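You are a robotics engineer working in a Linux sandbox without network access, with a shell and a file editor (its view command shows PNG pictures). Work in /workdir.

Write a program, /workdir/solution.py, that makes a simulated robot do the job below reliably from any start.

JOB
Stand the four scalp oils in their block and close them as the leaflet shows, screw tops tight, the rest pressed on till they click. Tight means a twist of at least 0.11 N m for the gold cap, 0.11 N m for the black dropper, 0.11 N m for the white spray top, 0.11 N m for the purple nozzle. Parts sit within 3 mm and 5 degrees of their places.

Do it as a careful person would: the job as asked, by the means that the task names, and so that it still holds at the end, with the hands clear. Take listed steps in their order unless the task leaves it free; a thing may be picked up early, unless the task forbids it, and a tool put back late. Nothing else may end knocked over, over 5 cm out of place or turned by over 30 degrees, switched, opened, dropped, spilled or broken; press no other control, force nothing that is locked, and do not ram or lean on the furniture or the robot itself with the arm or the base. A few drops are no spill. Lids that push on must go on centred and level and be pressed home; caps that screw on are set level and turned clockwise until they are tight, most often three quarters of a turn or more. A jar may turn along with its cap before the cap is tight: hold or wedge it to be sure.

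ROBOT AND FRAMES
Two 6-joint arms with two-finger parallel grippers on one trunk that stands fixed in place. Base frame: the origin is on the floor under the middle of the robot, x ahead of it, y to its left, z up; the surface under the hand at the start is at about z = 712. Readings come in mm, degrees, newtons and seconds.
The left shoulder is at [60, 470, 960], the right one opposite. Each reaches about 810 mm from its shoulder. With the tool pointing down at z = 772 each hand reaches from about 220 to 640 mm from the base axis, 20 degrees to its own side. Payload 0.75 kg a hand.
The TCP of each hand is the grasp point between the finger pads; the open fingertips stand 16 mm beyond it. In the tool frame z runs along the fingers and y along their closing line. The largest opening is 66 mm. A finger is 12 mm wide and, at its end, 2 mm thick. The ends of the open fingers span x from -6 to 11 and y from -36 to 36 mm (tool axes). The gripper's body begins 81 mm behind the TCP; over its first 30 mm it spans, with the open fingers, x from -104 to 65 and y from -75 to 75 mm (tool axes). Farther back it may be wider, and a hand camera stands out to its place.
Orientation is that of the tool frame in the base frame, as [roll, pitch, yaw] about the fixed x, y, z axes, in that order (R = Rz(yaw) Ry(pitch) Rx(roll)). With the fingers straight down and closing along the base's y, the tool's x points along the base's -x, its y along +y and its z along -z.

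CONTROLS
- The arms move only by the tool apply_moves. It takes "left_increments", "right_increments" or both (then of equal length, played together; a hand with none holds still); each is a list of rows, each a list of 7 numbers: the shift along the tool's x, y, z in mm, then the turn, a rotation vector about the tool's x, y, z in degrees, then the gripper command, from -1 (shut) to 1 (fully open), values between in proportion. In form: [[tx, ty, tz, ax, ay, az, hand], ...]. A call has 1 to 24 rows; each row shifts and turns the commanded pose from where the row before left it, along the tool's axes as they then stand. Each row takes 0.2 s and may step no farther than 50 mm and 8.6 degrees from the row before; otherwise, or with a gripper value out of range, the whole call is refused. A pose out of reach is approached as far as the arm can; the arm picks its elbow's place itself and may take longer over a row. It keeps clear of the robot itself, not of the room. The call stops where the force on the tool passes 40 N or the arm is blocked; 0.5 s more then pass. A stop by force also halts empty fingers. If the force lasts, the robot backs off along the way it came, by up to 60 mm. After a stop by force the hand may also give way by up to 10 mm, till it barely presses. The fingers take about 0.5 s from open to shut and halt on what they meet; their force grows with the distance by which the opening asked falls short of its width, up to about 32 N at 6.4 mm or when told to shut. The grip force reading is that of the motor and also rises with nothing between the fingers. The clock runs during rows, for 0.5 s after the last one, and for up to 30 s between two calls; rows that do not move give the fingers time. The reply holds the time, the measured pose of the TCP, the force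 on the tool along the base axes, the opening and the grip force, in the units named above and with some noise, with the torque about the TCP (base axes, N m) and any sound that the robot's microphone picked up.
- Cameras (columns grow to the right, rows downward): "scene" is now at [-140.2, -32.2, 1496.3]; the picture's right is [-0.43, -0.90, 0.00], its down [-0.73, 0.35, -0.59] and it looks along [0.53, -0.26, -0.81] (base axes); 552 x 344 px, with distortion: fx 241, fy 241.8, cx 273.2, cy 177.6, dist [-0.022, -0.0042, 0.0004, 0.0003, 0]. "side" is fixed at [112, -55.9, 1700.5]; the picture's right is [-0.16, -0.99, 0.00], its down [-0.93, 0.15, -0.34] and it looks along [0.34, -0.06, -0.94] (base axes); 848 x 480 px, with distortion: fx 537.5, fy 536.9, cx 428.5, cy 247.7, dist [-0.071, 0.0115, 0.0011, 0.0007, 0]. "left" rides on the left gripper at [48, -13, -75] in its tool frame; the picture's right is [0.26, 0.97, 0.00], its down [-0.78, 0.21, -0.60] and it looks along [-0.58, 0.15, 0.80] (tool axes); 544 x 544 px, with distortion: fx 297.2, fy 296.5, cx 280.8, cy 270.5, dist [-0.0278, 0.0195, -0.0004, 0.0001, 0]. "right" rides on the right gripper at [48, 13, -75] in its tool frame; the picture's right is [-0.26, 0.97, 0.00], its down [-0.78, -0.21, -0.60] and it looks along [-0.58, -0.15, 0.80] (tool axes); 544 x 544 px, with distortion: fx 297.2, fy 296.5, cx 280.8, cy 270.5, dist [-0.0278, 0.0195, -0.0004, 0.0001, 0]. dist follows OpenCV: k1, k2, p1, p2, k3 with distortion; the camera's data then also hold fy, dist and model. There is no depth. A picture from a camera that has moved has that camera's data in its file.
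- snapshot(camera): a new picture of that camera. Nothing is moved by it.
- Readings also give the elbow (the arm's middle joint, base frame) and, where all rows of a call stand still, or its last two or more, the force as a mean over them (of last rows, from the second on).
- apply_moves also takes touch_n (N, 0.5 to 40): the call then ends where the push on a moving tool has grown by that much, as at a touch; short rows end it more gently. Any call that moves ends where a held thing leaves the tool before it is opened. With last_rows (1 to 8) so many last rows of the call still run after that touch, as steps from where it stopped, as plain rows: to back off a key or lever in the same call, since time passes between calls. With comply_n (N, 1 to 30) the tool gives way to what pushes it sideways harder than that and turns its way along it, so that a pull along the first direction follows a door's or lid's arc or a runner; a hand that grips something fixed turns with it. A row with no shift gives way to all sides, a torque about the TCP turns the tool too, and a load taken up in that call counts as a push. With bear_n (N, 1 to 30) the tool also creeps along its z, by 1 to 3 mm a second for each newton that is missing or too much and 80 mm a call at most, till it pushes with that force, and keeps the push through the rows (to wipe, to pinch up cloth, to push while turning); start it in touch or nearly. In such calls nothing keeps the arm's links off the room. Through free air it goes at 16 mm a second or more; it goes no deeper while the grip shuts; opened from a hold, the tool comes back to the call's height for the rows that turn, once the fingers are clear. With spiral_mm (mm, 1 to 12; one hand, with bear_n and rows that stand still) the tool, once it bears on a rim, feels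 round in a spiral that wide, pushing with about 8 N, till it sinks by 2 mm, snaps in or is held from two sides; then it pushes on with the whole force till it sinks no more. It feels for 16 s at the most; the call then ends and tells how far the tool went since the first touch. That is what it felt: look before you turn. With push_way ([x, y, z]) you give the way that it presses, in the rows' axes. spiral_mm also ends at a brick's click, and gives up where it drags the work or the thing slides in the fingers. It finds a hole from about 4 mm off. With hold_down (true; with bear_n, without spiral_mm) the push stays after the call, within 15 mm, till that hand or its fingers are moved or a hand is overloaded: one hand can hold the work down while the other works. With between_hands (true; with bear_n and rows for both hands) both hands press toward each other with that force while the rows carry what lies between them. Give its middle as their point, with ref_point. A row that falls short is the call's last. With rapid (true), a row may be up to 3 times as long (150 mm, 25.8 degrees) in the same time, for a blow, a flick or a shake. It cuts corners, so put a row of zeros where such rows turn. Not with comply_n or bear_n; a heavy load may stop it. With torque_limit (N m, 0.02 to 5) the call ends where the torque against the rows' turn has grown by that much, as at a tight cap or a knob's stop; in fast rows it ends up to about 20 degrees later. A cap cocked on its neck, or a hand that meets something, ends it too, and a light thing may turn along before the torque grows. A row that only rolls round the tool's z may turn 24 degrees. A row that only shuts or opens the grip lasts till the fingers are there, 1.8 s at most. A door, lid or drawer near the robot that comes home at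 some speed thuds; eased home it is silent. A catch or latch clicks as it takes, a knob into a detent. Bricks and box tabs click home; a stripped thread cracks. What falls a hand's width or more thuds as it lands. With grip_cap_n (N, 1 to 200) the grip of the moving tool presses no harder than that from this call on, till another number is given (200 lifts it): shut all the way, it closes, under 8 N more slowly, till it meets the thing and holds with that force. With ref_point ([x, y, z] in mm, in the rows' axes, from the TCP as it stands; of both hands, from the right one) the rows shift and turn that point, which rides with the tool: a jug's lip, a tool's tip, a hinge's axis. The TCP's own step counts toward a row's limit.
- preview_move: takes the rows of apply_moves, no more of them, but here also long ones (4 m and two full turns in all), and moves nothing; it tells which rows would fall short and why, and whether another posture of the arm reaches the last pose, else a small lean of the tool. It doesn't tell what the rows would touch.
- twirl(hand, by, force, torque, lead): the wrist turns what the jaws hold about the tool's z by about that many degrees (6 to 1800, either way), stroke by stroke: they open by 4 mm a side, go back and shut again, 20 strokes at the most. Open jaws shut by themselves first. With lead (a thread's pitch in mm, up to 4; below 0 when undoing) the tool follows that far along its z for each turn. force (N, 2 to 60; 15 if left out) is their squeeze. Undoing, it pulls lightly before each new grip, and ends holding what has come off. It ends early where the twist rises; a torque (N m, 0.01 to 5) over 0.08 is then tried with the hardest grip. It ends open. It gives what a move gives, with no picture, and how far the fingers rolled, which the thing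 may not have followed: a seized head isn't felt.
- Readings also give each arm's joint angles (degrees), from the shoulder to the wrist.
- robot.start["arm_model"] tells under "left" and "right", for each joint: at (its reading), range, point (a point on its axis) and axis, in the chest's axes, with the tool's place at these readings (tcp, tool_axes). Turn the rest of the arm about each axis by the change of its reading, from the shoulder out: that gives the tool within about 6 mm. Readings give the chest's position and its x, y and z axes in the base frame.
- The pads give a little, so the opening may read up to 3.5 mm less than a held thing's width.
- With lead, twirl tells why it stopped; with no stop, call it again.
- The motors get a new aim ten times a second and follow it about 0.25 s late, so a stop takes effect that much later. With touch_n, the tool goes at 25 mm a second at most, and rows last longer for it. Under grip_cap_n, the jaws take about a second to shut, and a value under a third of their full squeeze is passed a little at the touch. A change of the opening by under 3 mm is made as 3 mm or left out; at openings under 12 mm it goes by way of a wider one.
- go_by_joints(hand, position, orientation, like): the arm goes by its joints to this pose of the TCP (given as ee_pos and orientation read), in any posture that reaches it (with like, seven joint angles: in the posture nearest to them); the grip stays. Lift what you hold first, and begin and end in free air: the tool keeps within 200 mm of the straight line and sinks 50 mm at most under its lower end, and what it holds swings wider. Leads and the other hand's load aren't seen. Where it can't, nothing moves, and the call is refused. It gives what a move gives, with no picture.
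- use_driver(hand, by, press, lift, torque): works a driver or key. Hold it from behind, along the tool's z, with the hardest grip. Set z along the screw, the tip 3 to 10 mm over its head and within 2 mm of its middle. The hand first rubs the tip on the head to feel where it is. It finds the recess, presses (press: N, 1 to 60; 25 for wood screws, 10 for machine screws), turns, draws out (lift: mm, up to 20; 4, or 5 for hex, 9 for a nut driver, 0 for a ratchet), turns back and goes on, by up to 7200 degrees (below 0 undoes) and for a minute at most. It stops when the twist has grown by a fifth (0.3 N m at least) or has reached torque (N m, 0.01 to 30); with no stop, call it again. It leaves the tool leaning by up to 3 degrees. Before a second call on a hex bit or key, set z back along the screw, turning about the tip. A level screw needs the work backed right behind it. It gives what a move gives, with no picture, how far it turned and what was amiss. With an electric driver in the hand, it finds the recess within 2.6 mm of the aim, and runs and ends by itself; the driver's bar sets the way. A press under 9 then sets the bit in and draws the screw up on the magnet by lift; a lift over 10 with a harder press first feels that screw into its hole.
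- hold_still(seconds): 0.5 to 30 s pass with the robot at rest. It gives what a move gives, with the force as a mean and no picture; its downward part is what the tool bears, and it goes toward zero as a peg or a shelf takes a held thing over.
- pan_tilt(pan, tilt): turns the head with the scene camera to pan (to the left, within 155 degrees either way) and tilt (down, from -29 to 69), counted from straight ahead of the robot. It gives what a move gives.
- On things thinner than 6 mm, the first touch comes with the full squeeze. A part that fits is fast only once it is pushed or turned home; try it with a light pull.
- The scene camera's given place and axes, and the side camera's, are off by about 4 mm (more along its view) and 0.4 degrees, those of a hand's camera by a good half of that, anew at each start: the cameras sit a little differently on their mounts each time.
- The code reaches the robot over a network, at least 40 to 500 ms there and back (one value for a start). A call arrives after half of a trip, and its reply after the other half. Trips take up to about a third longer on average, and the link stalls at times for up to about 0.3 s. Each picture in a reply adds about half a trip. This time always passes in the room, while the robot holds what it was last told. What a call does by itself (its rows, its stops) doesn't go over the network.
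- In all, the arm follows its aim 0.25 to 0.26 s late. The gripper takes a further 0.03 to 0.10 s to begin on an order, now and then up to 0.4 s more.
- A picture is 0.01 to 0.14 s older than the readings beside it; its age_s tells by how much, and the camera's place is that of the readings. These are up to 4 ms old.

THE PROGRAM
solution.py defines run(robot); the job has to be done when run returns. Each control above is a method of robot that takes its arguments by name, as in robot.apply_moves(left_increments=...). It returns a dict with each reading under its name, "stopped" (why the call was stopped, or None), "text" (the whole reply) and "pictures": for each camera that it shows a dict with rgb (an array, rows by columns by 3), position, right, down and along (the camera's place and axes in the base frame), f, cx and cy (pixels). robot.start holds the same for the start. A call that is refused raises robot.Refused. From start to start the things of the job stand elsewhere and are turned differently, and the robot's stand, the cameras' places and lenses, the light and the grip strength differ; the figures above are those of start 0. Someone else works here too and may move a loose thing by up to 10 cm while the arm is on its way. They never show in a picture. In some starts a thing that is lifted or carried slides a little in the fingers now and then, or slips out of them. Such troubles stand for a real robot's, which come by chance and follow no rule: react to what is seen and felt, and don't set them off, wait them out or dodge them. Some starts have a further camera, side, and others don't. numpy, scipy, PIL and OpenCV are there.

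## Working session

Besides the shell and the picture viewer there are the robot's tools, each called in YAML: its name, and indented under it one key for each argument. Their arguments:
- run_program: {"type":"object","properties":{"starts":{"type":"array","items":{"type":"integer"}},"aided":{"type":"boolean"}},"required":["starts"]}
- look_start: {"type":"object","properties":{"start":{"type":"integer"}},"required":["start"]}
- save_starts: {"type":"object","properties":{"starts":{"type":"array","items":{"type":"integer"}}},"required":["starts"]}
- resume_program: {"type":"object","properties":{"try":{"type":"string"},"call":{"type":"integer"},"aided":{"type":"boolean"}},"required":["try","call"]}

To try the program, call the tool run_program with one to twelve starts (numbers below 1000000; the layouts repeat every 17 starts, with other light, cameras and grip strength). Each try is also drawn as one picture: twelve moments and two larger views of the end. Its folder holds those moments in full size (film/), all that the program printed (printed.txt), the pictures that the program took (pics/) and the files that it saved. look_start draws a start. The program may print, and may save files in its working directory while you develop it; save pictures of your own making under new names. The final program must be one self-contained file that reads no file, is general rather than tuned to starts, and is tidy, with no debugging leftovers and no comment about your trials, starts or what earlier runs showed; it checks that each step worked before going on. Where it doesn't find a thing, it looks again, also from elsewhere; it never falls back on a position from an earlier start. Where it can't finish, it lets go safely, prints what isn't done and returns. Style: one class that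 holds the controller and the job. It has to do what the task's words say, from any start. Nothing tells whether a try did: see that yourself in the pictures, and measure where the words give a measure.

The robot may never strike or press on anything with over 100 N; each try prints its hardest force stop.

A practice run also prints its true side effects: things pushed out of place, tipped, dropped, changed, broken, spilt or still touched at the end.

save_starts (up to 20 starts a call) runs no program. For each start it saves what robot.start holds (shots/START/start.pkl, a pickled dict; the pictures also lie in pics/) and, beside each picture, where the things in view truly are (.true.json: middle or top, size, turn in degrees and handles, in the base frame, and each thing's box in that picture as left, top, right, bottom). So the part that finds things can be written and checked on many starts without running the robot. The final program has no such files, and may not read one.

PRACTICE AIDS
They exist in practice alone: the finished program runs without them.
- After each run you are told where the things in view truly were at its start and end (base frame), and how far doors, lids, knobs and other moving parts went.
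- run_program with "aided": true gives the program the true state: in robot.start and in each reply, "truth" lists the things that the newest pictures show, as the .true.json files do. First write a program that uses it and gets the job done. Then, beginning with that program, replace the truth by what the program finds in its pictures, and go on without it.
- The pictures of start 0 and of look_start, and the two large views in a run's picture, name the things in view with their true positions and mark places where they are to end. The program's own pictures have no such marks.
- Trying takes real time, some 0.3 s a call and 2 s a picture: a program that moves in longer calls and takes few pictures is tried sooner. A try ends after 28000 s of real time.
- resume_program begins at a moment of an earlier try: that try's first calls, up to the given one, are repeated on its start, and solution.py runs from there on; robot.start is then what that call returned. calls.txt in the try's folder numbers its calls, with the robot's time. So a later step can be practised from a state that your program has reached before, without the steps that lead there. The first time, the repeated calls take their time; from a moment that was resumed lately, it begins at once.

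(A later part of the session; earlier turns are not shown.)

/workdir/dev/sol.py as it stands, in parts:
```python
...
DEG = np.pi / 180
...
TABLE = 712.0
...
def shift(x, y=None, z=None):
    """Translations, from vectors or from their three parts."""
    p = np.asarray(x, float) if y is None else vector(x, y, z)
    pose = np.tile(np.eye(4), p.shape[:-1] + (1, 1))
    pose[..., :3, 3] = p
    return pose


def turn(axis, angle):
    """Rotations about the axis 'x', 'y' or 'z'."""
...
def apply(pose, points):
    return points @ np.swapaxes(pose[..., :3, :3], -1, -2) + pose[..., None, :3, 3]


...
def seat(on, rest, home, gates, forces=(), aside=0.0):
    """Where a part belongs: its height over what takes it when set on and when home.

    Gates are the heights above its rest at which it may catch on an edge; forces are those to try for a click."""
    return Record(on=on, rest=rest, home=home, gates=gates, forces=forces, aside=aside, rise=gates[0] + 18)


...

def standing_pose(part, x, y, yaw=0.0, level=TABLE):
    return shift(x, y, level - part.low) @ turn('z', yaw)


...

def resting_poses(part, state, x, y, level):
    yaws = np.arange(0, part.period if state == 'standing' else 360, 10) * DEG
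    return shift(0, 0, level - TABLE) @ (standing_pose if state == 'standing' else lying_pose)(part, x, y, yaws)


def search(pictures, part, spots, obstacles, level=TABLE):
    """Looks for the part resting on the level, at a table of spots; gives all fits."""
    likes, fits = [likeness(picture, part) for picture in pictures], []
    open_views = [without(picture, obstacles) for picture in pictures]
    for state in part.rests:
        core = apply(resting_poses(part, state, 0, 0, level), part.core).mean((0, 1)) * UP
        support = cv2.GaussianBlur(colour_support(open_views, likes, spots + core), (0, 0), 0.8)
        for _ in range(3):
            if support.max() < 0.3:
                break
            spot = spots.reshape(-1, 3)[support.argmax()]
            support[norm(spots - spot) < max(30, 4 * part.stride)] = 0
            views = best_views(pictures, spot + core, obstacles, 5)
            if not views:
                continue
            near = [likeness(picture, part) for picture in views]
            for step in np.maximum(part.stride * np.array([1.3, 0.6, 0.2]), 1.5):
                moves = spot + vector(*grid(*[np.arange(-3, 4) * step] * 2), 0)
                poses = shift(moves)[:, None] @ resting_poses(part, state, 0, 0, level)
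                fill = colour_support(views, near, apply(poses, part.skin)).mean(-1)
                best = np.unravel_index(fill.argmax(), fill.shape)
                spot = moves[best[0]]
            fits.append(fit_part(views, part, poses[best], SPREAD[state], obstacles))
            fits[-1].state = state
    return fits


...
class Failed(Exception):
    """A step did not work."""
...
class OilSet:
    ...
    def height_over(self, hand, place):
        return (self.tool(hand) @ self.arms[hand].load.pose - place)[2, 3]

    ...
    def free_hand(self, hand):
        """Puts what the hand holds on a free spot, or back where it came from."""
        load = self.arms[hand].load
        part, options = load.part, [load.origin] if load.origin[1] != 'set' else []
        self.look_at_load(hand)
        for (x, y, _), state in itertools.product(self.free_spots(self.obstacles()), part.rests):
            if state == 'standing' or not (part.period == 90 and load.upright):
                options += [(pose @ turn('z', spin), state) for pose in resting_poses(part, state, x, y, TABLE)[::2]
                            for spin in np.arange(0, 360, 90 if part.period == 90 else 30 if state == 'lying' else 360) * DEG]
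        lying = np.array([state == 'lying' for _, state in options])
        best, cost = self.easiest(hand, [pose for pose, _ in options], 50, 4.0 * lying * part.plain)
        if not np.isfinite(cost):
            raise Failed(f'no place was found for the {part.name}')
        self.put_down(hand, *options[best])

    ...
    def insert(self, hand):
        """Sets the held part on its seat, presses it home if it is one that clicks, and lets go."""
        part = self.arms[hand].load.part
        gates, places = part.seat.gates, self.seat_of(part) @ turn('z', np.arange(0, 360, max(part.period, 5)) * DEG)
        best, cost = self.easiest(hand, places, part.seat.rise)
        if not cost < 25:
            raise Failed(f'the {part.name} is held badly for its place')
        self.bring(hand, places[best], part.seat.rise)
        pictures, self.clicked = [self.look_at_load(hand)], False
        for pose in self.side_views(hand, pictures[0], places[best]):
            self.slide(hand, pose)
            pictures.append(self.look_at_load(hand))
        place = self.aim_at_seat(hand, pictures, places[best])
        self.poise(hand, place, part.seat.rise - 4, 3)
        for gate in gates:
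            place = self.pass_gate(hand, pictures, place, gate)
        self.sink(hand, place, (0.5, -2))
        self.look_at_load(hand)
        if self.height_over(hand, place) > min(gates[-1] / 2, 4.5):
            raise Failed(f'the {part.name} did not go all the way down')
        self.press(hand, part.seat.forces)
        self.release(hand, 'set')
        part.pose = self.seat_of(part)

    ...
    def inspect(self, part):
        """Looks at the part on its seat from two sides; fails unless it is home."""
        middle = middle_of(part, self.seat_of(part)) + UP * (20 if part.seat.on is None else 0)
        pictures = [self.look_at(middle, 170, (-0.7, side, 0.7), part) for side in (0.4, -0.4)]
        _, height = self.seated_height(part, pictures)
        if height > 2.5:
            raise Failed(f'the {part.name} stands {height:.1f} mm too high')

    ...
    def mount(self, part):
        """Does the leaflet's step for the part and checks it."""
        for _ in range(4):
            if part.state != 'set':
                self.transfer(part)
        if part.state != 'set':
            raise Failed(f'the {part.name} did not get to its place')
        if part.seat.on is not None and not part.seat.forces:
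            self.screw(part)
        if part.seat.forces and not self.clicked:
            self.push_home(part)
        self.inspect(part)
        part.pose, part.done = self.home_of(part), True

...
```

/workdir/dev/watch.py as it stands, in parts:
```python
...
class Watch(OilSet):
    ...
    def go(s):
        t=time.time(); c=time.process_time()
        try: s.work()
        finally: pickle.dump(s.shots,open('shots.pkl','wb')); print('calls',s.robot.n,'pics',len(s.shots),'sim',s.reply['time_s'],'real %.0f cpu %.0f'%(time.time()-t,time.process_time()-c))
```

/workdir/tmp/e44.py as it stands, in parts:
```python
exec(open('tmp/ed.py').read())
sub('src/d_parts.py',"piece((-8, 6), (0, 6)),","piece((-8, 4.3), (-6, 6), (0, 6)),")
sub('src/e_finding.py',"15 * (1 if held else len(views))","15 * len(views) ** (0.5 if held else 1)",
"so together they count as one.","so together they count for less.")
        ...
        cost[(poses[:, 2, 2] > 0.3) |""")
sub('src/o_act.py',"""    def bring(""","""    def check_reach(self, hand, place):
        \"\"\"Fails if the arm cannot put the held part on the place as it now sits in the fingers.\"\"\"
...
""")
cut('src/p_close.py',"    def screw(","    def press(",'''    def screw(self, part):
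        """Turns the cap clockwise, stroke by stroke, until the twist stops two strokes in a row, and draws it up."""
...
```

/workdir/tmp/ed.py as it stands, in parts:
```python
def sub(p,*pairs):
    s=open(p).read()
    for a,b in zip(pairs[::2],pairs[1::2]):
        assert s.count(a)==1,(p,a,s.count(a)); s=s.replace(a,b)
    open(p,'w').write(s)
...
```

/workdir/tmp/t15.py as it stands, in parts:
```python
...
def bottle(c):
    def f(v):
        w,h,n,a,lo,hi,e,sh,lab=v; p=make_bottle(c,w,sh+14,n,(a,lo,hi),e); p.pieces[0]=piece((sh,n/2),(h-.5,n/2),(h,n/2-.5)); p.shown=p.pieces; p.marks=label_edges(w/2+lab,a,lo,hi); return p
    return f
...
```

```bash
cd /workdir; cat src/n_plan.py; cat dev/watch.py; cat tmp/aided.py
```

```text
    # ------------------------------------------------------------ planning

    def obstacles(self, *but):
        """Everything known on and around the table, without the given parts."""
        things = [box(shift(500, 0, TABLE - 50), (2000, 3000, 100))] + list(self.fixtures.values())
        if self.block is not None:
            things.append(box(self.block @ shift(0, 0, -BLOCK_SIZE[2] / 2), BLOCK_SIZE))
        for part in (self.stand, *self.parts.values()):
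            if part.pose is not None and part.state != 'held' and not any(part is other for other in but):
                things += solids(part, part.pose)
                if part is self.stand:
                    things.append(box(part.pose @ shift(0, 0, 40), (160, 40, 70)))
        return things

    def posture_cost(self, hand, poses, gap, obstacles, rise):
        """The cost of each tool pose, which must also be reachable that much higher."""
        cost = ramp(np.arccos(np.clip(-poses[:, 2, 2], -1, 1)), 55 * DEG) + ramp(poses[:, 2, 2] - 0.05, 0.07)
        cost[(poses[:, 2, 2] > 0.3) | (poses[:, 2, 3] + (poses[:, 2, :3] @ gripper_points(gap).T).min(1) < TABLE)] = np.inf
        for height, weight in ((0, 1.0), (rise, 0.4)):
            live = np.isfinite(cost)
            cost[live] += weight * strain(self.solve_joints(hand, shift(0, 0, height) @ poses[live]))
        live = np.isfinite(cost)
        cost[live] += crowding(poses[live], gap, obstacles)
        for pose in self.mishaps:
            cost += 4 * np.exp(-ramp(norm((poses - pose)[:, :3, 3]), 60) - ramp(norm((poses - pose)[:, :3, 2]), 0.3))
        return cost

    def grasp_costs(self, part, grasps, places, rise, obstacles, wanted=True):
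        """For each place, hand and wanted kind of grasp: the cost of its best copy, and which copy that is."""
        costs = np.full((len(places), len(HANDS), len(grasps), 24), np.inf)
        wanted = np.broadcast_to(wanted, costs.shape[1:3])
        for way, (h, hand) in itertools.product(part.holds, enumerate(HANDS)):
            kinds = [k for k, grasp in enumerate(grasps) if grasp.hold is way and wanted[h, k]]
            if kinds:
                poses = np.array(places)[:, None, None] @ np.array([grasps[k].poses for k in kinds])
                slant = np.abs(poses[..., 2, 1])
                level = slant < (0.1 if way.square else 0.55)
                cost = np.where(level, ramp(slant, 0.22), np.inf)
                cost[level] += self.posture_cost(hand, poses[level], way.width + 12, obstacles, rise)
                costs[:, h][:, kinds, :cost.shape[2]] = cost
        return costs.min(-1), costs.argmin(-1)

    def free_spots(self, obstacles, count=10):
        """Open places on the table around the block, spread out."""
        spots = self.bare + 20 * UP
        room = clearance(spots[:, None] + vector(*grid((-30, 30), (-30, 30)), 0), obstacles[1:])
        spots, chosen = spots[room >= min(45, np.percentile(room, 85))], []
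        while len(chosen) < min(count, len(spots)):
            apart = norm(spots[:, None] - chosen).min(1) if chosen else -norm(spots - [330, 0, TABLE])
            chosen.append(spots[apart.argmax()])
        return np.array(chosen)

    def plan(self, part, goal, rise, later=None):
        """The first transfer on the cheapest way to the goal, by way of the table if need be.

        With later, the obstacles of a later time, it is the transfer to make now so that the rest can wait."""
        grasps, now = grasps_of(part), self.obstacles(part)
        places, states = [part.pose, goal], [part.state, 'set']
        costs, copies = map(np.concatenate, zip(self.grasp_costs(part, grasps, [part.pose], self.rise_of(part), now),
                                                self.grasp_costs(part, grasps, [goal], rise, later or now)))
        extra = np.array([grasp.cost for grasp in grasps]) + 4.0
        if later or (costs[0] + costs[1] + extra).min() > 9:
            obstacles = now + (later or [])[1:]
            for x, y, _ in self.free_spots(obstacles):
                yaws = np.arange(0, part.period, 30) * DEG if 'standing' in part.rests else []
                places += [standing_pose(part, x, y, yaw) for yaw in yaws]
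                states += ['standing'] * len(yaws)
                yaws = np.arange(0, 360, 24) * DEG if part.pose[2, 2] < 0.5 else []
                places += [lying_pose(part, x, y, yaw) for yaw in yaws]
                states += ['lying'] * len(yaws)
            if len(places) > 2:
                wanted = (costs < costs.min((1, 2), keepdims=True) + 3).any(0)
                more = self.grasp_costs(part, grasps, places[2:], 50, obstacles, wanted)
                costs, copies = np.concatenate([costs, more[0]]), np.concatenate([copies, more[1]])
        steps = np.array([(cost + costs + extra).min((1, 2)) for cost in costs])
        if later:
            steps[0, 1] = np.inf
        left = np.where(np.arange(len(places)) == 1, 0, np.inf)
        for _ in range(2):
            left = np.minimum(left, (steps + left).min(1))
        to = 1 + (steps[0] + left)[1:].argmin()
        if not np.isfinite(steps[0, to] + left[to]):
            raise Failed(f'no way was found to move the {part.name}')
        h, k = np.unravel_index((costs[0] + costs[to] + extra).argmin(), costs[0].shape)
        grasp = grasps[k].poses[copies[0, h, k]]
        return Record(hand=HANDS[h], hold=grasps[k].hold, lean=grasps[k].lean, grasp=grasp, state=states[to],
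                      place=places[to] @ grasps[k].poses[copies[to, h, k]] @ inverse(grasp), cost=steps[0, to] + left[to])

    def reach_cost(self, part, obstacles):
        """What the easiest grasp of the part costs among these obstacles."""
        grasps = grasps_of(part)
        return (self.grasp_costs(part, grasps, [part.pose], 45, obstacles)[0] + [g.cost for g in grasps]).min()

    def rise_of(self, part):
        """How far the part must be lifted to come free."""
        return 15 - part.low if part.state in ('racked', 'set') and part.low < -20 else 45

    # ------------------------------------------------------------ going places

    def carried_points(self, hand):
        arm = self.arms[hand]
        points = gripper_points(arm.gap if arm.load is None else arm.load.hold.width)
        return points if arm.load is None else np.r_[points, apply(arm.load.pose, arm.load.part.points)]

    def keep_upright(self, hand, goals):
        """Turns the tool about the wrist so that the bottle in it stays upright."""
        arm = self.arms[hand]
        poses = tool_at(hand, goals, arm.error) @ shift(0, 0, -HAND_LENGTH)
        axes = poses[:, :3, :3] @ arm.load.pose[:3, 2]
        righting = Rotation.from_rotvec(unit(np.cross(axes, UP)) * angle_between(axes, UP)[:, None])
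        poses[:, :3, :3] = righting.as_matrix() @ poses[:, :3, :3]
        return self.solve_joints(hand, poses @ shift(0, 0, HAND_LENGTH))

    def raised(self, hand, q, height):
        """The posture with the tool that much higher, drawn in toward the shoulder if that is out of reach."""
        pose = shift(0, 0, height) @ tool_at(hand, q, self.arms[hand].error)
        inward = -np.array([np.cos(q[0]), np.sin(q[0]), 0])
        options = self.solve_joints(hand, shift(inward * np.arange(0, 60, 10)[:, None]) @ pose)
        good = (joint_room(options) > 0) & (np.abs(options - q).max(1) < 70 * DEG)
        return options[good.argmax()] if good.any() else q - [0, min(height / 400, 0.5), 0, 0, 0, 0]

    def route(self, hand, end):
        """Joint goals to the end posture that pass over everything on the table."""
        arm, points, obstacles = self.arms[hand], self.carried_points(hand), self.obstacles()
        upright = arm.load is not None and arm.load.part.period == 90 and arm.load.upright
        lowest = [apply(tool_at(hand, q, arm.error), points)[:, 2].min() for q in (arm.goal, end)]
        needed = min(25, clearance(apply(tool_at(hand, np.array([arm.goal, end]), arm.error), points), obstacles).min() - 4)
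        best = None
        for level, pull in itertools.product((135, 165, 210, 270), (0, 25)):
            ups = [self.raised(hand, q, TABLE + level - low) if low < TABLE + level else q
                   for q, low in zip((arm.goal, end), lowest)]
            middle = (ups[0] + ups[1]) / 2 + np.array([0, -pull, pull, 0, 0, 0]) * DEG
            stations = [arm.goal, ups[0], *([middle] if pull else []), ups[1], end]
            legs = [self.joint_path(hand, a, b) for a, b in zip(stations, stations[1:]) if np.abs(a - b).max() > 1e-6]
            goals = np.concatenate(legs or [[end]])
            if upright:
                goals[:-1] = self.keep_upright(hand, goals)[:-1]
            fine = np.r_[goals, (goals[1:] + goals[:-1]) / 2]
            room = clearance(apply(tool_at(hand, fine, arm.error), points), obstacles).min()
            smooth = np.abs(np.diff(np.r_[[arm.goal], goals], axis=0)).max() < 45 * DEG
            score = room if smooth and joint_room(goals).min() > -3 * DEG else -np.inf
            if best is None or score > best[0]:
                best = (score, goals)
            if score >= needed:
                break
        if best[0] < min(needed, 6):
            raise Failed('no free way for the arm')
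        return best[1]

    def travel(self, hand, end, gap=None, rest=1):
        """Takes the arm to a posture, after the other one has made room."""
        if self.active not in (None, hand):
            self.park(self.active)
        self.active = hand
        self.move(hand, self.route(hand, end), gap=gap, rest=rest)
        if norm(self.shortfall(hand)[:3]) > 10:
            self.take_aim(hand)
            self.move(hand, [end], rest=rest)
        self.trim(hand, 0.7)

    def park(self, hand):
        self.active = None
        self.travel(hand, self.solve_joints(hand, tool_pose(SHOULDER[hand] + [240, 20 * SIDE[hand], 60], 0)), rest=0)
        self.active = None

    def slide(self, hand, pose, pace=15.0, **options):
        """Moves the tool straight to the pose."""
        self.move(hand, self.line_path(hand, pose, pace), **options)

    def settle(self, hand, pose, point=(0, 0, 12), tolerance=0.9, tries=5):
        """Repeats the aim until the given point of the tool is where the pose puts it."""
        arm, point = self.arms[hand], np.r_[point, 1]
        goal = self.solve_joints(hand, pose)
        for _ in range(tries):
            off = ((self.tool(hand) - pose) @ point)[:3]
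            if norm(off * [1, 1, 0.7]) < tolerance:
                break
            self.trim(hand, 0.35)
            arm.goal, arm.way = goal, np.clip((goal - self.joints(hand)) / (0.06 * DEG), -1, 1)
            self.move(hand, [goal], rest=0)

    # ------------------------------------------------------------ finding things

    def look(self, hand):
        """A picture with its colours sorted."""
        picture = self.snapshot(hand)
        picture.shares = colour_shares(picture, self.arms[hand].table)
        return picture

    def look_at(self, target, distance, toward, *but):
        """A picture of the target, as nearly as may be from the direction toward, by the hand that gets there best."""
        options = []
        for hand in HANDS:
            poses = view_poses(hand, target, distance * np.array([0.85, 1, 1.25]), range(-45, 76, 15),
                               range(-180, 180, 30), range(-90, 91, 30))
            q, eyes = self.solve_joints(hand, poses), (poses @ CAMERA_MOUNT[hand])[:, :3, 3]
            cost = (strain(q) + ramp(angle_between(eyes - target, np.array(toward, float)), 10 * DEG)
                    + ramp(norm(eyes - target) - distance, distance / 5) + 0.3 * norm(q - self.arms[hand].goal)
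                    + 12 * hidden(eyes, target, self.obstacles(*but)[1:]) + 1.5 * (hand != self.active))
            live = np.isfinite(cost)
            cost[live] += np.where(clearance(apply(poses[live], gripper_points(OPEN)), self.obstacles()) > 35, 0, np.inf)
            options.append((cost.min(), hand, q[cost.argmin()]))
        cost, hand, q = min(options, key=lambda option: option[0])
        if not np.isfinite(cost):
            raise Failed('no place to look from')
        self.travel(hand, q, gap=OPEN, rest=2)
        return self.look(hand)

    def survey(self):
        """Looks over the whole workplace, maps what stands on it and gives the pictures."""
        far, near = ((70, (-0.55, 0, 0.83), 400), (-130, (0.1, 0, 1), 320))
        aside, self.surveys = (0, 70, -70)[self.surveys % 3], self.surveys + 1
        stations = [(y + aside, *way) for y in (230, 20, -190, -400) for way in (far, near)]
        stations.append((-540, -40 + aside, (-0.2, 0.45, 0.87), 400))
        if 'clutter' not in self.fixtures:
            self.fixtures['low'] = box(shift(600, 0, TABLE), (900, 2000, 250))
            self.fixtures['far'] = box(self.block @ shift(650, 0, 0), (1000, 2000, 520))
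        pictures, points = [], []
        for y, x, toward, distance in stations:
            first = self.look_at(apply(self.block, np.array([[x, y, -BLOCK_SIZE[2]]]))[0], distance, toward)
            stereo, across = [first], unit(first.camera[:3, 0] * [1, 1, 0])
            for way in (across, np.cross(UP, across)):
                self.slide(first.hand, shift(way * -28 * np.sign(way[0])) @ first.tool, rest=2)
                stereo.append(self.snapshot(first.hand))
            pictures.append(first)
            points.append(surface_points(stereo))
        self.fixtures.pop('low', None)
        self.fixtures.pop('far', None)
        self.clutter = np.concatenate(points)
        self.tidy_clutter(self.obstacles())
        spots = apply(self.block, vector(*grid(np.arange(-190, 61, 20), np.arange(-340, 301, 20)), -BLOCK_SIZE[2]))
        likes = [picture.shares['table'] / np.float32(255) for picture in pictures]
        bare = colour_support(pictures, likes, spots[:, None] + vector(*grid((-30, 0, 30), (-30, 0, 30)), 0)).mean(1)
        self.bare = spots[bare > min(0.45, np.median(bare))]
        return pictures

    def tidy_clutter(self, known):
        """Drops the mapped points that belong to known things."""
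        self.clutter = self.clutter[clearance(self.clutter[:, None], [o for o in known if o.field is None]) > 15]
        self.fixtures['clutter'] = cloud(self.clutter)

    def sightings(self, part, pictures, *guesses):
        """Where the pictures may show the part, the likeliest first: on the table, in the stand or in its place."""
        obstacles, (x, y) = self.obstacles(part), self.block[:2, 3]
        spots = vector(*np.meshgrid(np.arange(170, x + 260, 4), np.arange(y - 560, y + 440, 4)), 0)
        fits = search(pictures, part, spots, obstacles)
        places = [(guess.state, guess.pose) for guess in guesses]
        if part.racks and self.stand.pose is not None:
            places += [('racked', pose) for pose in self.stand.pose @ STAND_HOLES]
        if part.seat is not None and (part.seat.on is None or self.parts[part.seat.on].done):
            places.append(('set', self.seat_of(part)))
        for state, pose in places:
            fits.append(fit_part(best_views(pictures, middle_of(part, pose), obstacles, 4), part, pose, SPREAD[state], obstacles))
            fits[-1].state = state
        for fit in fits:
            fit.score = fit.support * min(fit.sight / 1.2, 1)
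        return sorted(fits, key=lambda fit: -fit.score)

    def locate(self, part, pictures):
        """Finds the part in the pictures and makes sure of it with two close looks."""
        guesses = [fit for fit in self.sightings(part, pictures)[:3] if fit.score > 0.15]
        for _ in range(5):
            if not guesses:
                break
            guess = guesses.pop(0)
            middle, axis = middle_of(part, guess.pose), guess.pose[:3, 2] * [1, 1, 0]
            axis = unit(axis) if guess.state == 'lying' else np.array([0, 0.7, 0])
            close = [self.look_at(middle, 160 + part.stride * 6, axis * side + [-0.15, 0, 1], part) for side in (1, -1)]
            fit = self.sightings(part, close, guess)[0]
            if fit.score < 0.55:
                continue
            self.tidy_clutter(solids(part, guess.pose))
            if norm(middle_of(part, fit.pose) - middle) > 25:
                guesses.insert(0, fit)
                continue
            part.pose, part.state = fit.pose, fit.state
            if part.plain and fit.state != 'set':
                self.tell_ends(part, close)
            self.tidy_clutter(solids(part, part.pose))
            return True
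        return False

    def tell_ends(self, part, pictures):
        """Finds out which end of a plain cap is open, with more looks at its ends if need be."""
        obstacles, axis = self.obstacles(part), part.pose[:3, 2]
        ways = [axis * side + UP * rise for rise in (0.6, 1) for side in (1, -1)]
        if part.state == 'standing':
            ways = [(-0.3, 0, 1), (0.3, 0, 1), (0, 0.3, 1)]
        evidence = sum(upright_evidence(picture, part, part.pose, obstacles) for picture in pictures)
        while abs(evidence) < 0.95 and ways:
            picture = self.look_at(middle_of(part), 150, ways.pop(0), part)
            pose = fit_part([picture], part, part.pose, SPREAD[part.state], obstacles).pose
            evidence += upright_evidence(picture, part, pose, obstacles)
        if evidence < 0:
            turned = part.pose @ shift(0, 0, part.high) @ turn('x', np.pi)
            part.pose = fit_part(pictures, part, turned, SPREAD[part.state], obstacles).pose

    def find_missing(self, pictures=()):
        """Finds everything whose place is unknown; looks over the workplace anew if the pictures don't do."""
        for attempt in range(3):
            missing = [part for part in (self.stand, *self.parts.values()) if part.pose is None and part.state != 'held']
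            if missing:
                pictures = pictures if pictures and not attempt else self.survey()
                missing = [part for part in missing if not self.locate(part, pictures)]
            if not missing:
                return
        raise GivenUp('not found: ' + ', '.join(part.name for part in missing))

    def forget(self, part):
        """Marks the part's place as unknown; with a racked part, that of the stand and all in it."""
        rack = [self.stand] + [other for other in self.parts.values() if other.state == 'racked']
        for lost in rack if any(part is other for other in rack) else [part]:
            self.clutter = np.r_[self.clutter, np.repeat(apply(lost.pose, lost.skin), 8, 0)]
            lost.pose = lost.state = None

    def check_place(self, part, picture):
        """Fails if the picture should show the part and doesn't."""
        obstacles = self.obstacles(part)
        fit = fit_part([picture], part, part.pose, SPREAD[part.state], obstacles, reaches=(6, 3))
        colour = colour_support([picture], [likeness(picture, part)], apply(part.pose, part.skin), obstacles).mean()
        if fit.sight > 0.5 and fit.support < 0.15 and colour < 0.3:
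            self.forget(part)
            raise Failed(f'the {part.name} is not where it was')

    def check_around(self, picture):
        """Checks the places of the loose things near the hand."""
        for part in (self.stand, *self.parts.values()):
            if part.state in ('standing', 'lying') and norm(middle_of(part) - picture.tool[:3, 3]) < 220:
                self.check_place(part, picture)
"""logging subclass for practice runs"""
from probe import *
import copy,traceback,functools
KEY={v:k for k,v in NAMES.items()}; KEY['stand']='dropper stand'
class Tap:
    def __init__(s,robot,owner): s.r=robot; s.o=owner; s.start=robot.start; s.Refused=robot.Refused; s.n=0
    def __getattr__(s,name):
        def call(**kw):
            s.n+=1; r=getattr(s.r,name)(**kw)
            for t in r.get('truth') or []: s.o.tr[t['name']]=t
            if name=='snapshot': s.o.seen={t['name']:t for t in r.get('truth') or []}
            h=[l for l in r['text'].split('\n') if l.startswith('heard')]
            if h or r.get('stopped'): s.o.say('  !',name,h or '',(r.get('stopped') or '')[:90])
            return r
        return call
class Watch(OilSet):
    def __init__(s,robot):
        s.tr={}; s.seen={}; s.out=open('log.txt','w'); s.shots=[]; s.stage=''; super().__init__(Tap(robot,s))
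    peak=0
    def say(s,*a):
        import resource; m=resource.getrusage(resource.RUSAGE_SELF).ru_maxrss/1024
        print('%d/%.0f'%(s.robot.n,s.reply['time_s']),*a,*(['RSS %.0f'%m] if m>s.peak+20 else []),file=s.out,flush=True)
        if m>s.peak+20: s.peak=m
    def key(s,p): return 'stand' if p is s.stand else [k for k,q in s.parts.items() if q is p][0]
    def W(s): return s.block@inverse(shift(*s.tr['marble bottle block']['centre'][:2],746))
    def off(s,p,pose):
        t=s.seen.get(KEY[s.key(p)])
        if not t: return ''
        d=(inverse(s.W())@pose@[0,0,(p.low+p.high)/2,1])[:3]-t['centre']
        a=''
        if t['tilt']>30 and p is not s.stand: a='dyaw %.0f'%(wrap(np.arctan2(pose[1,2],pose[0,2])-(t['yaw']-90)*DEG)/DEG)
        return 'err %s tilt %.0f/%.0f %s'%(d.round(1),np.arccos(pose[2,2].clip(-1,1))/DEG,t['tilt'],a)
    def snapshot(s,hand):
        raw=s.robot.snapshot(camera=hand)['pictures'][hand]; a=s.arms[hand]
        s.shots.append(dict(n=s.robot.n,stage=s.stage,hand=hand,raw={**raw,'rgb':cv2.imencode('.png',raw['rgb'])[1]},reply={k:v for k,v in s.reply.items() if k.startswith((hand,'time'))},error=a.error.copy(),table=a.table,block=s.block,seen=s.seen,
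            parts={s.key(p):(p.pose,p.state) for p in (s.stand,*s.parts.values())},load=a.load and (s.key(a.load.part),a.load.pose,a.load.taken)))
        p=make_picture(raw,s.reply,hand,a.error); p.n=s.robot.n; return p
    def state(s,name):
        d={k:v for k,v in s.__dict__.items() if k not in('robot','reply','out','shots','peak')}
        d['arms']={h:Record(**{**a.__dict__,'views':[],'fingers':[]}) for h,a in s.arms.items()}; d['fixtures']={k:v for k,v in s.fixtures.items() if k!='clutter'}
        pickle.dump(d,open(f'state_{s.robot.n}.pkl','wb')); s.say('== state',name)
    def restore(s,path):
        s.__dict__.update(pickle.load(open(path,'rb'))); new={**make_parts(),'stand':make_stand()}
        for p in (s.stand,*s.parts.values()): p.__dict__.update({a:b for a,b in new[s.key(p)].__dict__.items() if a not in('pose','state','done')})
        s.robot.n=int(path.split('_')[-1][:-4])
        if len(s.clutter): s.fixtures['clutter']=cloud(s.clutter)
        s.restored=True
    restored=False
    def prepare(s):
        if not s.restored: super().prepare()
    def survey(s): s.stage='survey'; s.state('survey'); r=super().survey(); s.say('clutter',len(s.clutter),'bare',len(s.bare)); return r
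    def sightings(s,p,pics,*g):
        F=super().sightings(p,pics,*g); s.say('  sight',s.key(p),len(pics),' | '.join('%s %s %.2f %.1f'%(f.state[:3],middle_of(p,f.pose)[:2].round(),f.support,f.sight) for f in F[:3])); return F
    def locate(s,p,pics):
        s.stage='locate '+s.key(p); r=super().locate(p,pics); s.say('located',s.key(p),p.state,r and s.off(p,p.pose)); return r
    def plan(s,p,*a):
        t=time.time(); m=super().plan(p,*a); s.say('plan',s.key(p),m.hand,'lean',round(m.lean/DEG),'w',m.hold.width,m.state,m.place[:3,3].round(),'cost %.1f %.1fs'%(m.cost,time.time()-t)); return m
    def pick(s,p,m): s.stage='pick '+s.key(p); super().pick(p,m); s.say('picked gap',s.reply[m.hand+'_finger_gap'],s.reply[m.hand+'_grip_force'])
    def refit(s,p,pics):
        f=fit_part(pics[-1:],p,p.pose,SPREAD[p.state],s.obstacles(p),reaches=(7,3,2),doubt=.5); s.say('  refit s%.2f v%.2f'%(f.support,f.sight),(middle_of(p,f.pose)-middle_of(p)).round(1),s.off(p,f.pose)); super().refit(p,pics)
    def look_at_load(s,h):
        pic=super().look_at_load(h); l=s.arms[h].load; f=fit_part(l.views[-1:],l.part,l.pose,SPREAD['held'],[],PADS,(2,),.5); pads=PADS; l.first=getattr(l,'first',l.taken)
        s.say('  load s%.2f'%f.support,(step_of(inverse(pads)@l.pose@inverse(l.first)@pads)/[1,1,1,DEG,DEG,DEG]).round(1)[[0,2,4]],'spin %.1f'%(step_of(inverse(l.first)@l.pose)[5]/DEG) if l.hold.spins else '',s.off(l.part,pic.tool@l.pose)); return pic
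    def measure_seat(s,p,pics):
        T=super().measure_seat(p,pics)
        if not p.done: s.say('  seat',s.key(p),(T-s.goal_of(p))[:3,3].round(1))
        return T
    def insert(s,h): s.stage='set '+s.key(s.arms[h].load.part); super().insert(h); s.say('inserted',s.stage[4:])
    def turn_slowly(s,h,g): r=super().turn_slowly(h,g); s.say('  tighten',r.tolist(),s.reply[h+'_grip_force']); return r
    def trim(s,h,k):
        d=(tool_at(h,s.joints(h))-tool_at(h,s.arms[h].goal))[:3,3]
        if norm(d)>3.5: s.say('    off',h,k,d.round(1),(s.arms[h].goal/DEG).round())
        super().trim(h,k)
    def sink(s,h,place,hs):
        s.trace=[]; s.place=place; r=super().sink(h,place,hs); s.say('    sink',r,' '.join('%.1f:%s'%(z,d.round(1)) for z,d in zip(hs,s.trace))); s.trace=None; return r
    def feel_in(s,h,place,z):
        a=(s.tool(h)@s.arms[h].load.pose-place)[:3,3]; r=super().feel_in(h,place,z); s.say('    feel',r is not None,'%.1f'%z,a.round(1),(s.tool(h)@s.arms[h].load.pose-place)[:3,3].round(1)); return r
    trace=None
    def slide(s,h,*a,**k):
        super().slide(h,*a,**k)
        if s.trace is not None and s.arms[h].load: s.trace.append((s.tool(h)@s.arms[h].load.pose-s.place)[:3,3])
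    def loosen(s,l): s.say('  loosen'); super().loosen(l)
    def push_home(s,p): s.stage='push '+s.key(p); s.say('push_home'); super().push_home(p)
    def put_down(s,h,*a): s.stage='put'; super().put_down(h,*a)
    def press(s,h,F):
        z=s.tool(h)[:3,3]; super().press(h,F)
        if F: s.say('press',s.clicked,(s.tool(h)[:3,3]-z).round(1),s.reply[h+'_ft_force'])
    def plan_strokes(s,p):
        s.stage='screw '+s.key(p); m=super().plan_strokes(p); s.say('strokes',m.hand,'lean',round(m.lean/DEG),'span',round(np.ptp(m.angles)/DEG),'score %.1f'%m.score); return m
    def play(s,h,goals,**kw):
        T=s.tool(h); r=super().play(h,goals,**kw)
        if kw.get('push',0)>3: s.say('    push',kw['push'],(s.tool(h)-T)[:3,3].round(1),s.reply[h+'_ft_force'])
        if 'torque_limit' in kw: s.say('  stroke %.0f'%(step_of(s.tool(h)@inverse(T))[5]/DEG),'gap',s.reply[h+'_finger_gap'],s.reply[h+'_torque'])
        return r
    def seated_height(s,p,pics):
        T,z=super().seated_height(p,pics); s.say('seated',s.key(p),'%.1f'%z,s.off(p,T)); return T,z
    def inspect(s,p): s.stage='inspect '+s.key(p); super().inspect(p)
    def fetch_early(s,p):
        if p is s.parts['brown']: s.state('fetch')
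        if not p.done: super().fetch_early(p)
    def mount(s,p):
        if not p.done: s.state(s.key(p)); super().mount(p)
    def make_safe(s): s.say('MAKE SAFE',traceback.format_exc(-1).strip().split('\n')[-1]); s.stage='safe'; super().make_safe()
    def persist(s,step,*a,**k):
        def wrapped(*a):
            try: return step(*a)
            except Exception as e: s.say('FAILED',repr(e)[:200],[f.name for f in traceback.extract_tb(e.__traceback__)][1:]); raise
        return super().persist(wrapped,*a,**k)
    def go(s):
        t=time.time(); c=time.process_time()
        try: s.work()
        finally: pickle.dump(s.shots,open('shots.pkl','wb')); print('calls',s.robot.n,'pics',len(s.shots),'sim',s.reply['time_s'],'real %.0f cpu %.0f'%(time.time()-t,time.process_time()-c))
import sys; sys.path.insert(0,'/workdir/dev')
from watch import *
def run(robot): Watch(robot).go()
```

```bash
cd /workdir; ls runs | tail -50 | tr '\n' ' '; echo; cat runs/*/log.txt | grep FAILED | sed -e 's/^[0-9/]* //' -e 's/\[.*//' | sort | uniq -c | sort -rn | head -50; cat dev/brief.sh; ls runs/$(ls runs | tail -1) | head -20
```

```text
012_start33 013_start5 014_start5 015_start5 016_start5 017_start5 018_start5 019_start5 020_start5 021_start5 022_start5 023_start5 024_start5 025_start5 026_start5 027_start34 027_start41 027_start43 028_start35 028_start36 028_start37 028_start38 028_start40 028_start44 028_start45 028_start46 029_start35 030_start47 030_start48 031_start49 031_start50 031_start51 031_start52 031_start53 031_start54 031_start55 031_start56 031_start57 031_start58 031_start59 031_start60 032_start55 033_start53 033_start54 033_start58 033_start61 033_start62 033_start63 033_start64 033_start65 
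      5 FAILED Failed('the purple nozzle would not go on') 
      5 FAILED Failed('the clear spray cover would not go on') 
      4 FAILED Failed('the gold cap was not gripped') 
      3 FAILED Failed('the purple nozzle is not where it was') 
      3 FAILED Failed('the gold cap did not get tight') 
      3 FAILED Failed('the black dropper would not go on') 
      2 FAILED Failed('the white spray top is not where it was') 
      2 FAILED Failed('the roller ball plug would not go on') 
      2 FAILED Failed('the red tip cap would not go on') 
      2 FAILED Failed('the red tip cap is not where it was') 
      2 FAILED Failed('the purple nozzle has slid in the fingers') 
      2 FAILED Failed('the pink bottle left the fingers') 
      2 FAILED Failed('the clear spray cover is not where it was') 
      2 FAILED Failed('the black dropper is not where it was') 
      1 FAILED GivenUp('experiment over') 
      1 FAILED Failed('the white spray top would not go on') 
      1 FAILED Failed('the white spray top left the fingers') 
      1 FAILED Failed('the roller ball plug left the fingers') 
      1 FAILED Failed('the right arm was stopped in row 1 (right hand): the force on the tool passed its limit at 49 N (the readings are from after the stop); the commanded pose is now the measured one') 
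      1 FAILED Failed('the right arm was stopped in row 1 (right hand): the force on the tool passed its limit at 40 N (the readings are from after the stop); the commanded pose is now the measured one') 
      1 FAILED Failed('the red tip cap is not on its place') 
      1 FAILED Failed('the left arm was stopped in row 14 (left hand): the held thing left the tool; the commanded pose is now the measured one') 
      1 FAILED Failed('the green bottle left the fingers') 
      1 FAILED Failed('the gold cap is not where it was') 
      1 FAILED Failed('the gold cap is not on its place') 
      1 FAILED Failed('the gold cap did not go all the way down') 
      1 FAILED Failed('the blue bottle would not go on') 
      1 FAILED Failed('the blue bottle left the fingers') 
      1 FAILED Failed('the blue bottle did not go all the way down') 
      1 FAILED AttributeError("Can't get local object 'Watch.restore.<locals>.<lambda>'") 
#!/bin/bash
for r in "$@"; do echo "#### $r"; grep -a "plan \|FAILED\|loosen\|push_home\|thud\|crack\|strokes\|located .* False\|left the tool\|force on" runs/$r/log.txt | sed 's/^[0-9]*\/[0-9]* *loosen/L/; s/cost //; s/ [0-9.]*s$//; s/plan //; s/lean //' | cut -c1-110 | tr '\n' ';' | sed 's/;L/ L/g; s/;/\n/g'; done
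calls.txt
film
film.png
log.txt
pics
printed.txt
shots.pkl
solution.py
state_160.pkl
state_201.pkl
state_241.pkl
state_282.pkl
state_323.pkl
state_364.pkl
state_45.pkl
state_464.pkl
state_570.pkl
state_669.pkl
state_708.pkl
state_826.pkl
```

```bash
cd /workdir; cat > tmp/e1.py <<'EOF'
exec(open('tmp/ed.py').read())
sub('src/o_act.py', """        if self.height_over(hand, place) > min(gates[-1] / 2, 4.5):
            raise Failed(f'the {part.name} did not go all the way down')
""", """        if not part.seat.screws and self.height_over(hand, place) > min(gates[-1] / 2, 4.5):
            raise Failed(f'the {part.name} did not go all the way down')
""",
'''        """Sets the held part on its seat, presses it home if it is one that clicks, and lets go."""''',
'''        """Sets the held part on its seat, presses it home if it is one that clicks, and lets go.

        A screw cap is never drawn back once it is over the neck: its thread may lift the bottle."""''')
sub('src/d_parts.py', """    return Record(on=on, rest=rest, home=home, gates=gates, forces=forces, aside=aside, rise=gates[0] + 18)""",
"""    return Record(on=on, rest=rest, home=home, gates=gates, forces=forces, aside=aside, rise=gates[0] + 18,
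                  screws=on is not None and not forces)""")
sub('src/p_close.py', """        if part.seat.on is not None and not part.seat.forces:
""", """        if part.seat.screws:
""", """        if height > 2.5:
            raise Failed(f'the {part.name} stands {height:.1f} mm too high')""",
"""        if not -4.5 < height < 2.5:
            raise Failed(f'the {part.name} is {height:.1f} mm off its height')""")
sub('src/e_finding.py', """def resting_poses(part, state, x, y, level):
    yaws = np.arange(0, part.period if state == 'standing' else 360, 10) * DEG
    return shift(0, 0, level - TABLE) @ (standing_pose if state == 'standing' else lying_pose)(part, x, y, yaws)
""", """def resting_poses(part, state, x=0.0, y=0.0):
    yaws = np.arange(0, part.period if state == 'standing' else 360, 10) * DEG
    return (standing_pose if state == 'standing' else lying_pose)(part, x, y, yaws)
""", """def search(pictures, part, spots, obstacles, level=TABLE):
    \"\"\"Looks for the part resting on the level, at a table of spots; gives all fits.\"\"\"""",
"""def search(pictures, part, spots, obstacles):
    \"\"\"Looks for the part resting on the table, at a grid of spots; gives all fits.\"\"\"""",
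"apply(resting_poses(part, state, 0, 0, level), part.core)", "apply(resting_poses(part, state), part.core)",
"@ resting_poses(part, state, 0, 0, level)", "@ resting_poses(part, state)")
sub('src/o_act.py', "resting_poses(part, state, x, y, TABLE)", "resting_poses(part, state, x, y)")
sub('src/d_parts.py', """def standing_pose(part, x, y, yaw=0.0, level=TABLE):
    return shift(x, y, level - part.low) @ turn('z', yaw)""", """def standing_pose(part, x, y, yaw):
    return shift(x, y, TABLE - part.low) @ turn('z', yaw)""")
EOF
python3 tmp/e1.py; python3 dev/build.py; grep -n "standing_pose\|resting_poses" dev/sol.py; grep -h "^[0-9/]* seated" runs/03*/log.txt | awk '{print $3, $4}' | sort | awk '{n[$1]++; if($2<mn[$1]||n[$1]==1)mn[$1]=$2; if($2>mx[$1]||n[$1]==1)mx[$1]=$2} END{for(k in n)print k,n[k],mn[k],mx[k]}'; cp tmp/aided.py solution.py; df -h /workdir | tail -1
```

```text
594:def standing_pose(part, x, y, yaw):
829:def resting_poses(part, state, x=0.0, y=0.0):
831:    return (standing_pose if state == 'standing' else lying_pose)(part, x, y, yaws)
839:        core = apply(resting_poses(part, state), part.core).mean((0, 1)) * UP
852:                poses = shift(moves)[:, None] @ resting_poses(part, state)
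1223:                places += [standing_pose(part, x, y, yaw) for yaw in yaws]
1635:                options += [(pose @ turn('z', spin), state) for pose in resting_poses(part, state, x, y)[::2]
gold 40 -10.3 5.8
dropper 34 0.2 5.2
brown 18 -0.5 0.5
tip 15 0.1 0.6
pink 18 -0.2 0.9
spray 34 0.1 6.2
plug 22 -0.0 3.9
nozzle 32 0.4 6.0
cover 17 -0.4 0.4
green 18 -0.1 0.6
blue 18 -0.3 0.4
/dev/vda        252G   11G   71G  13% /
```

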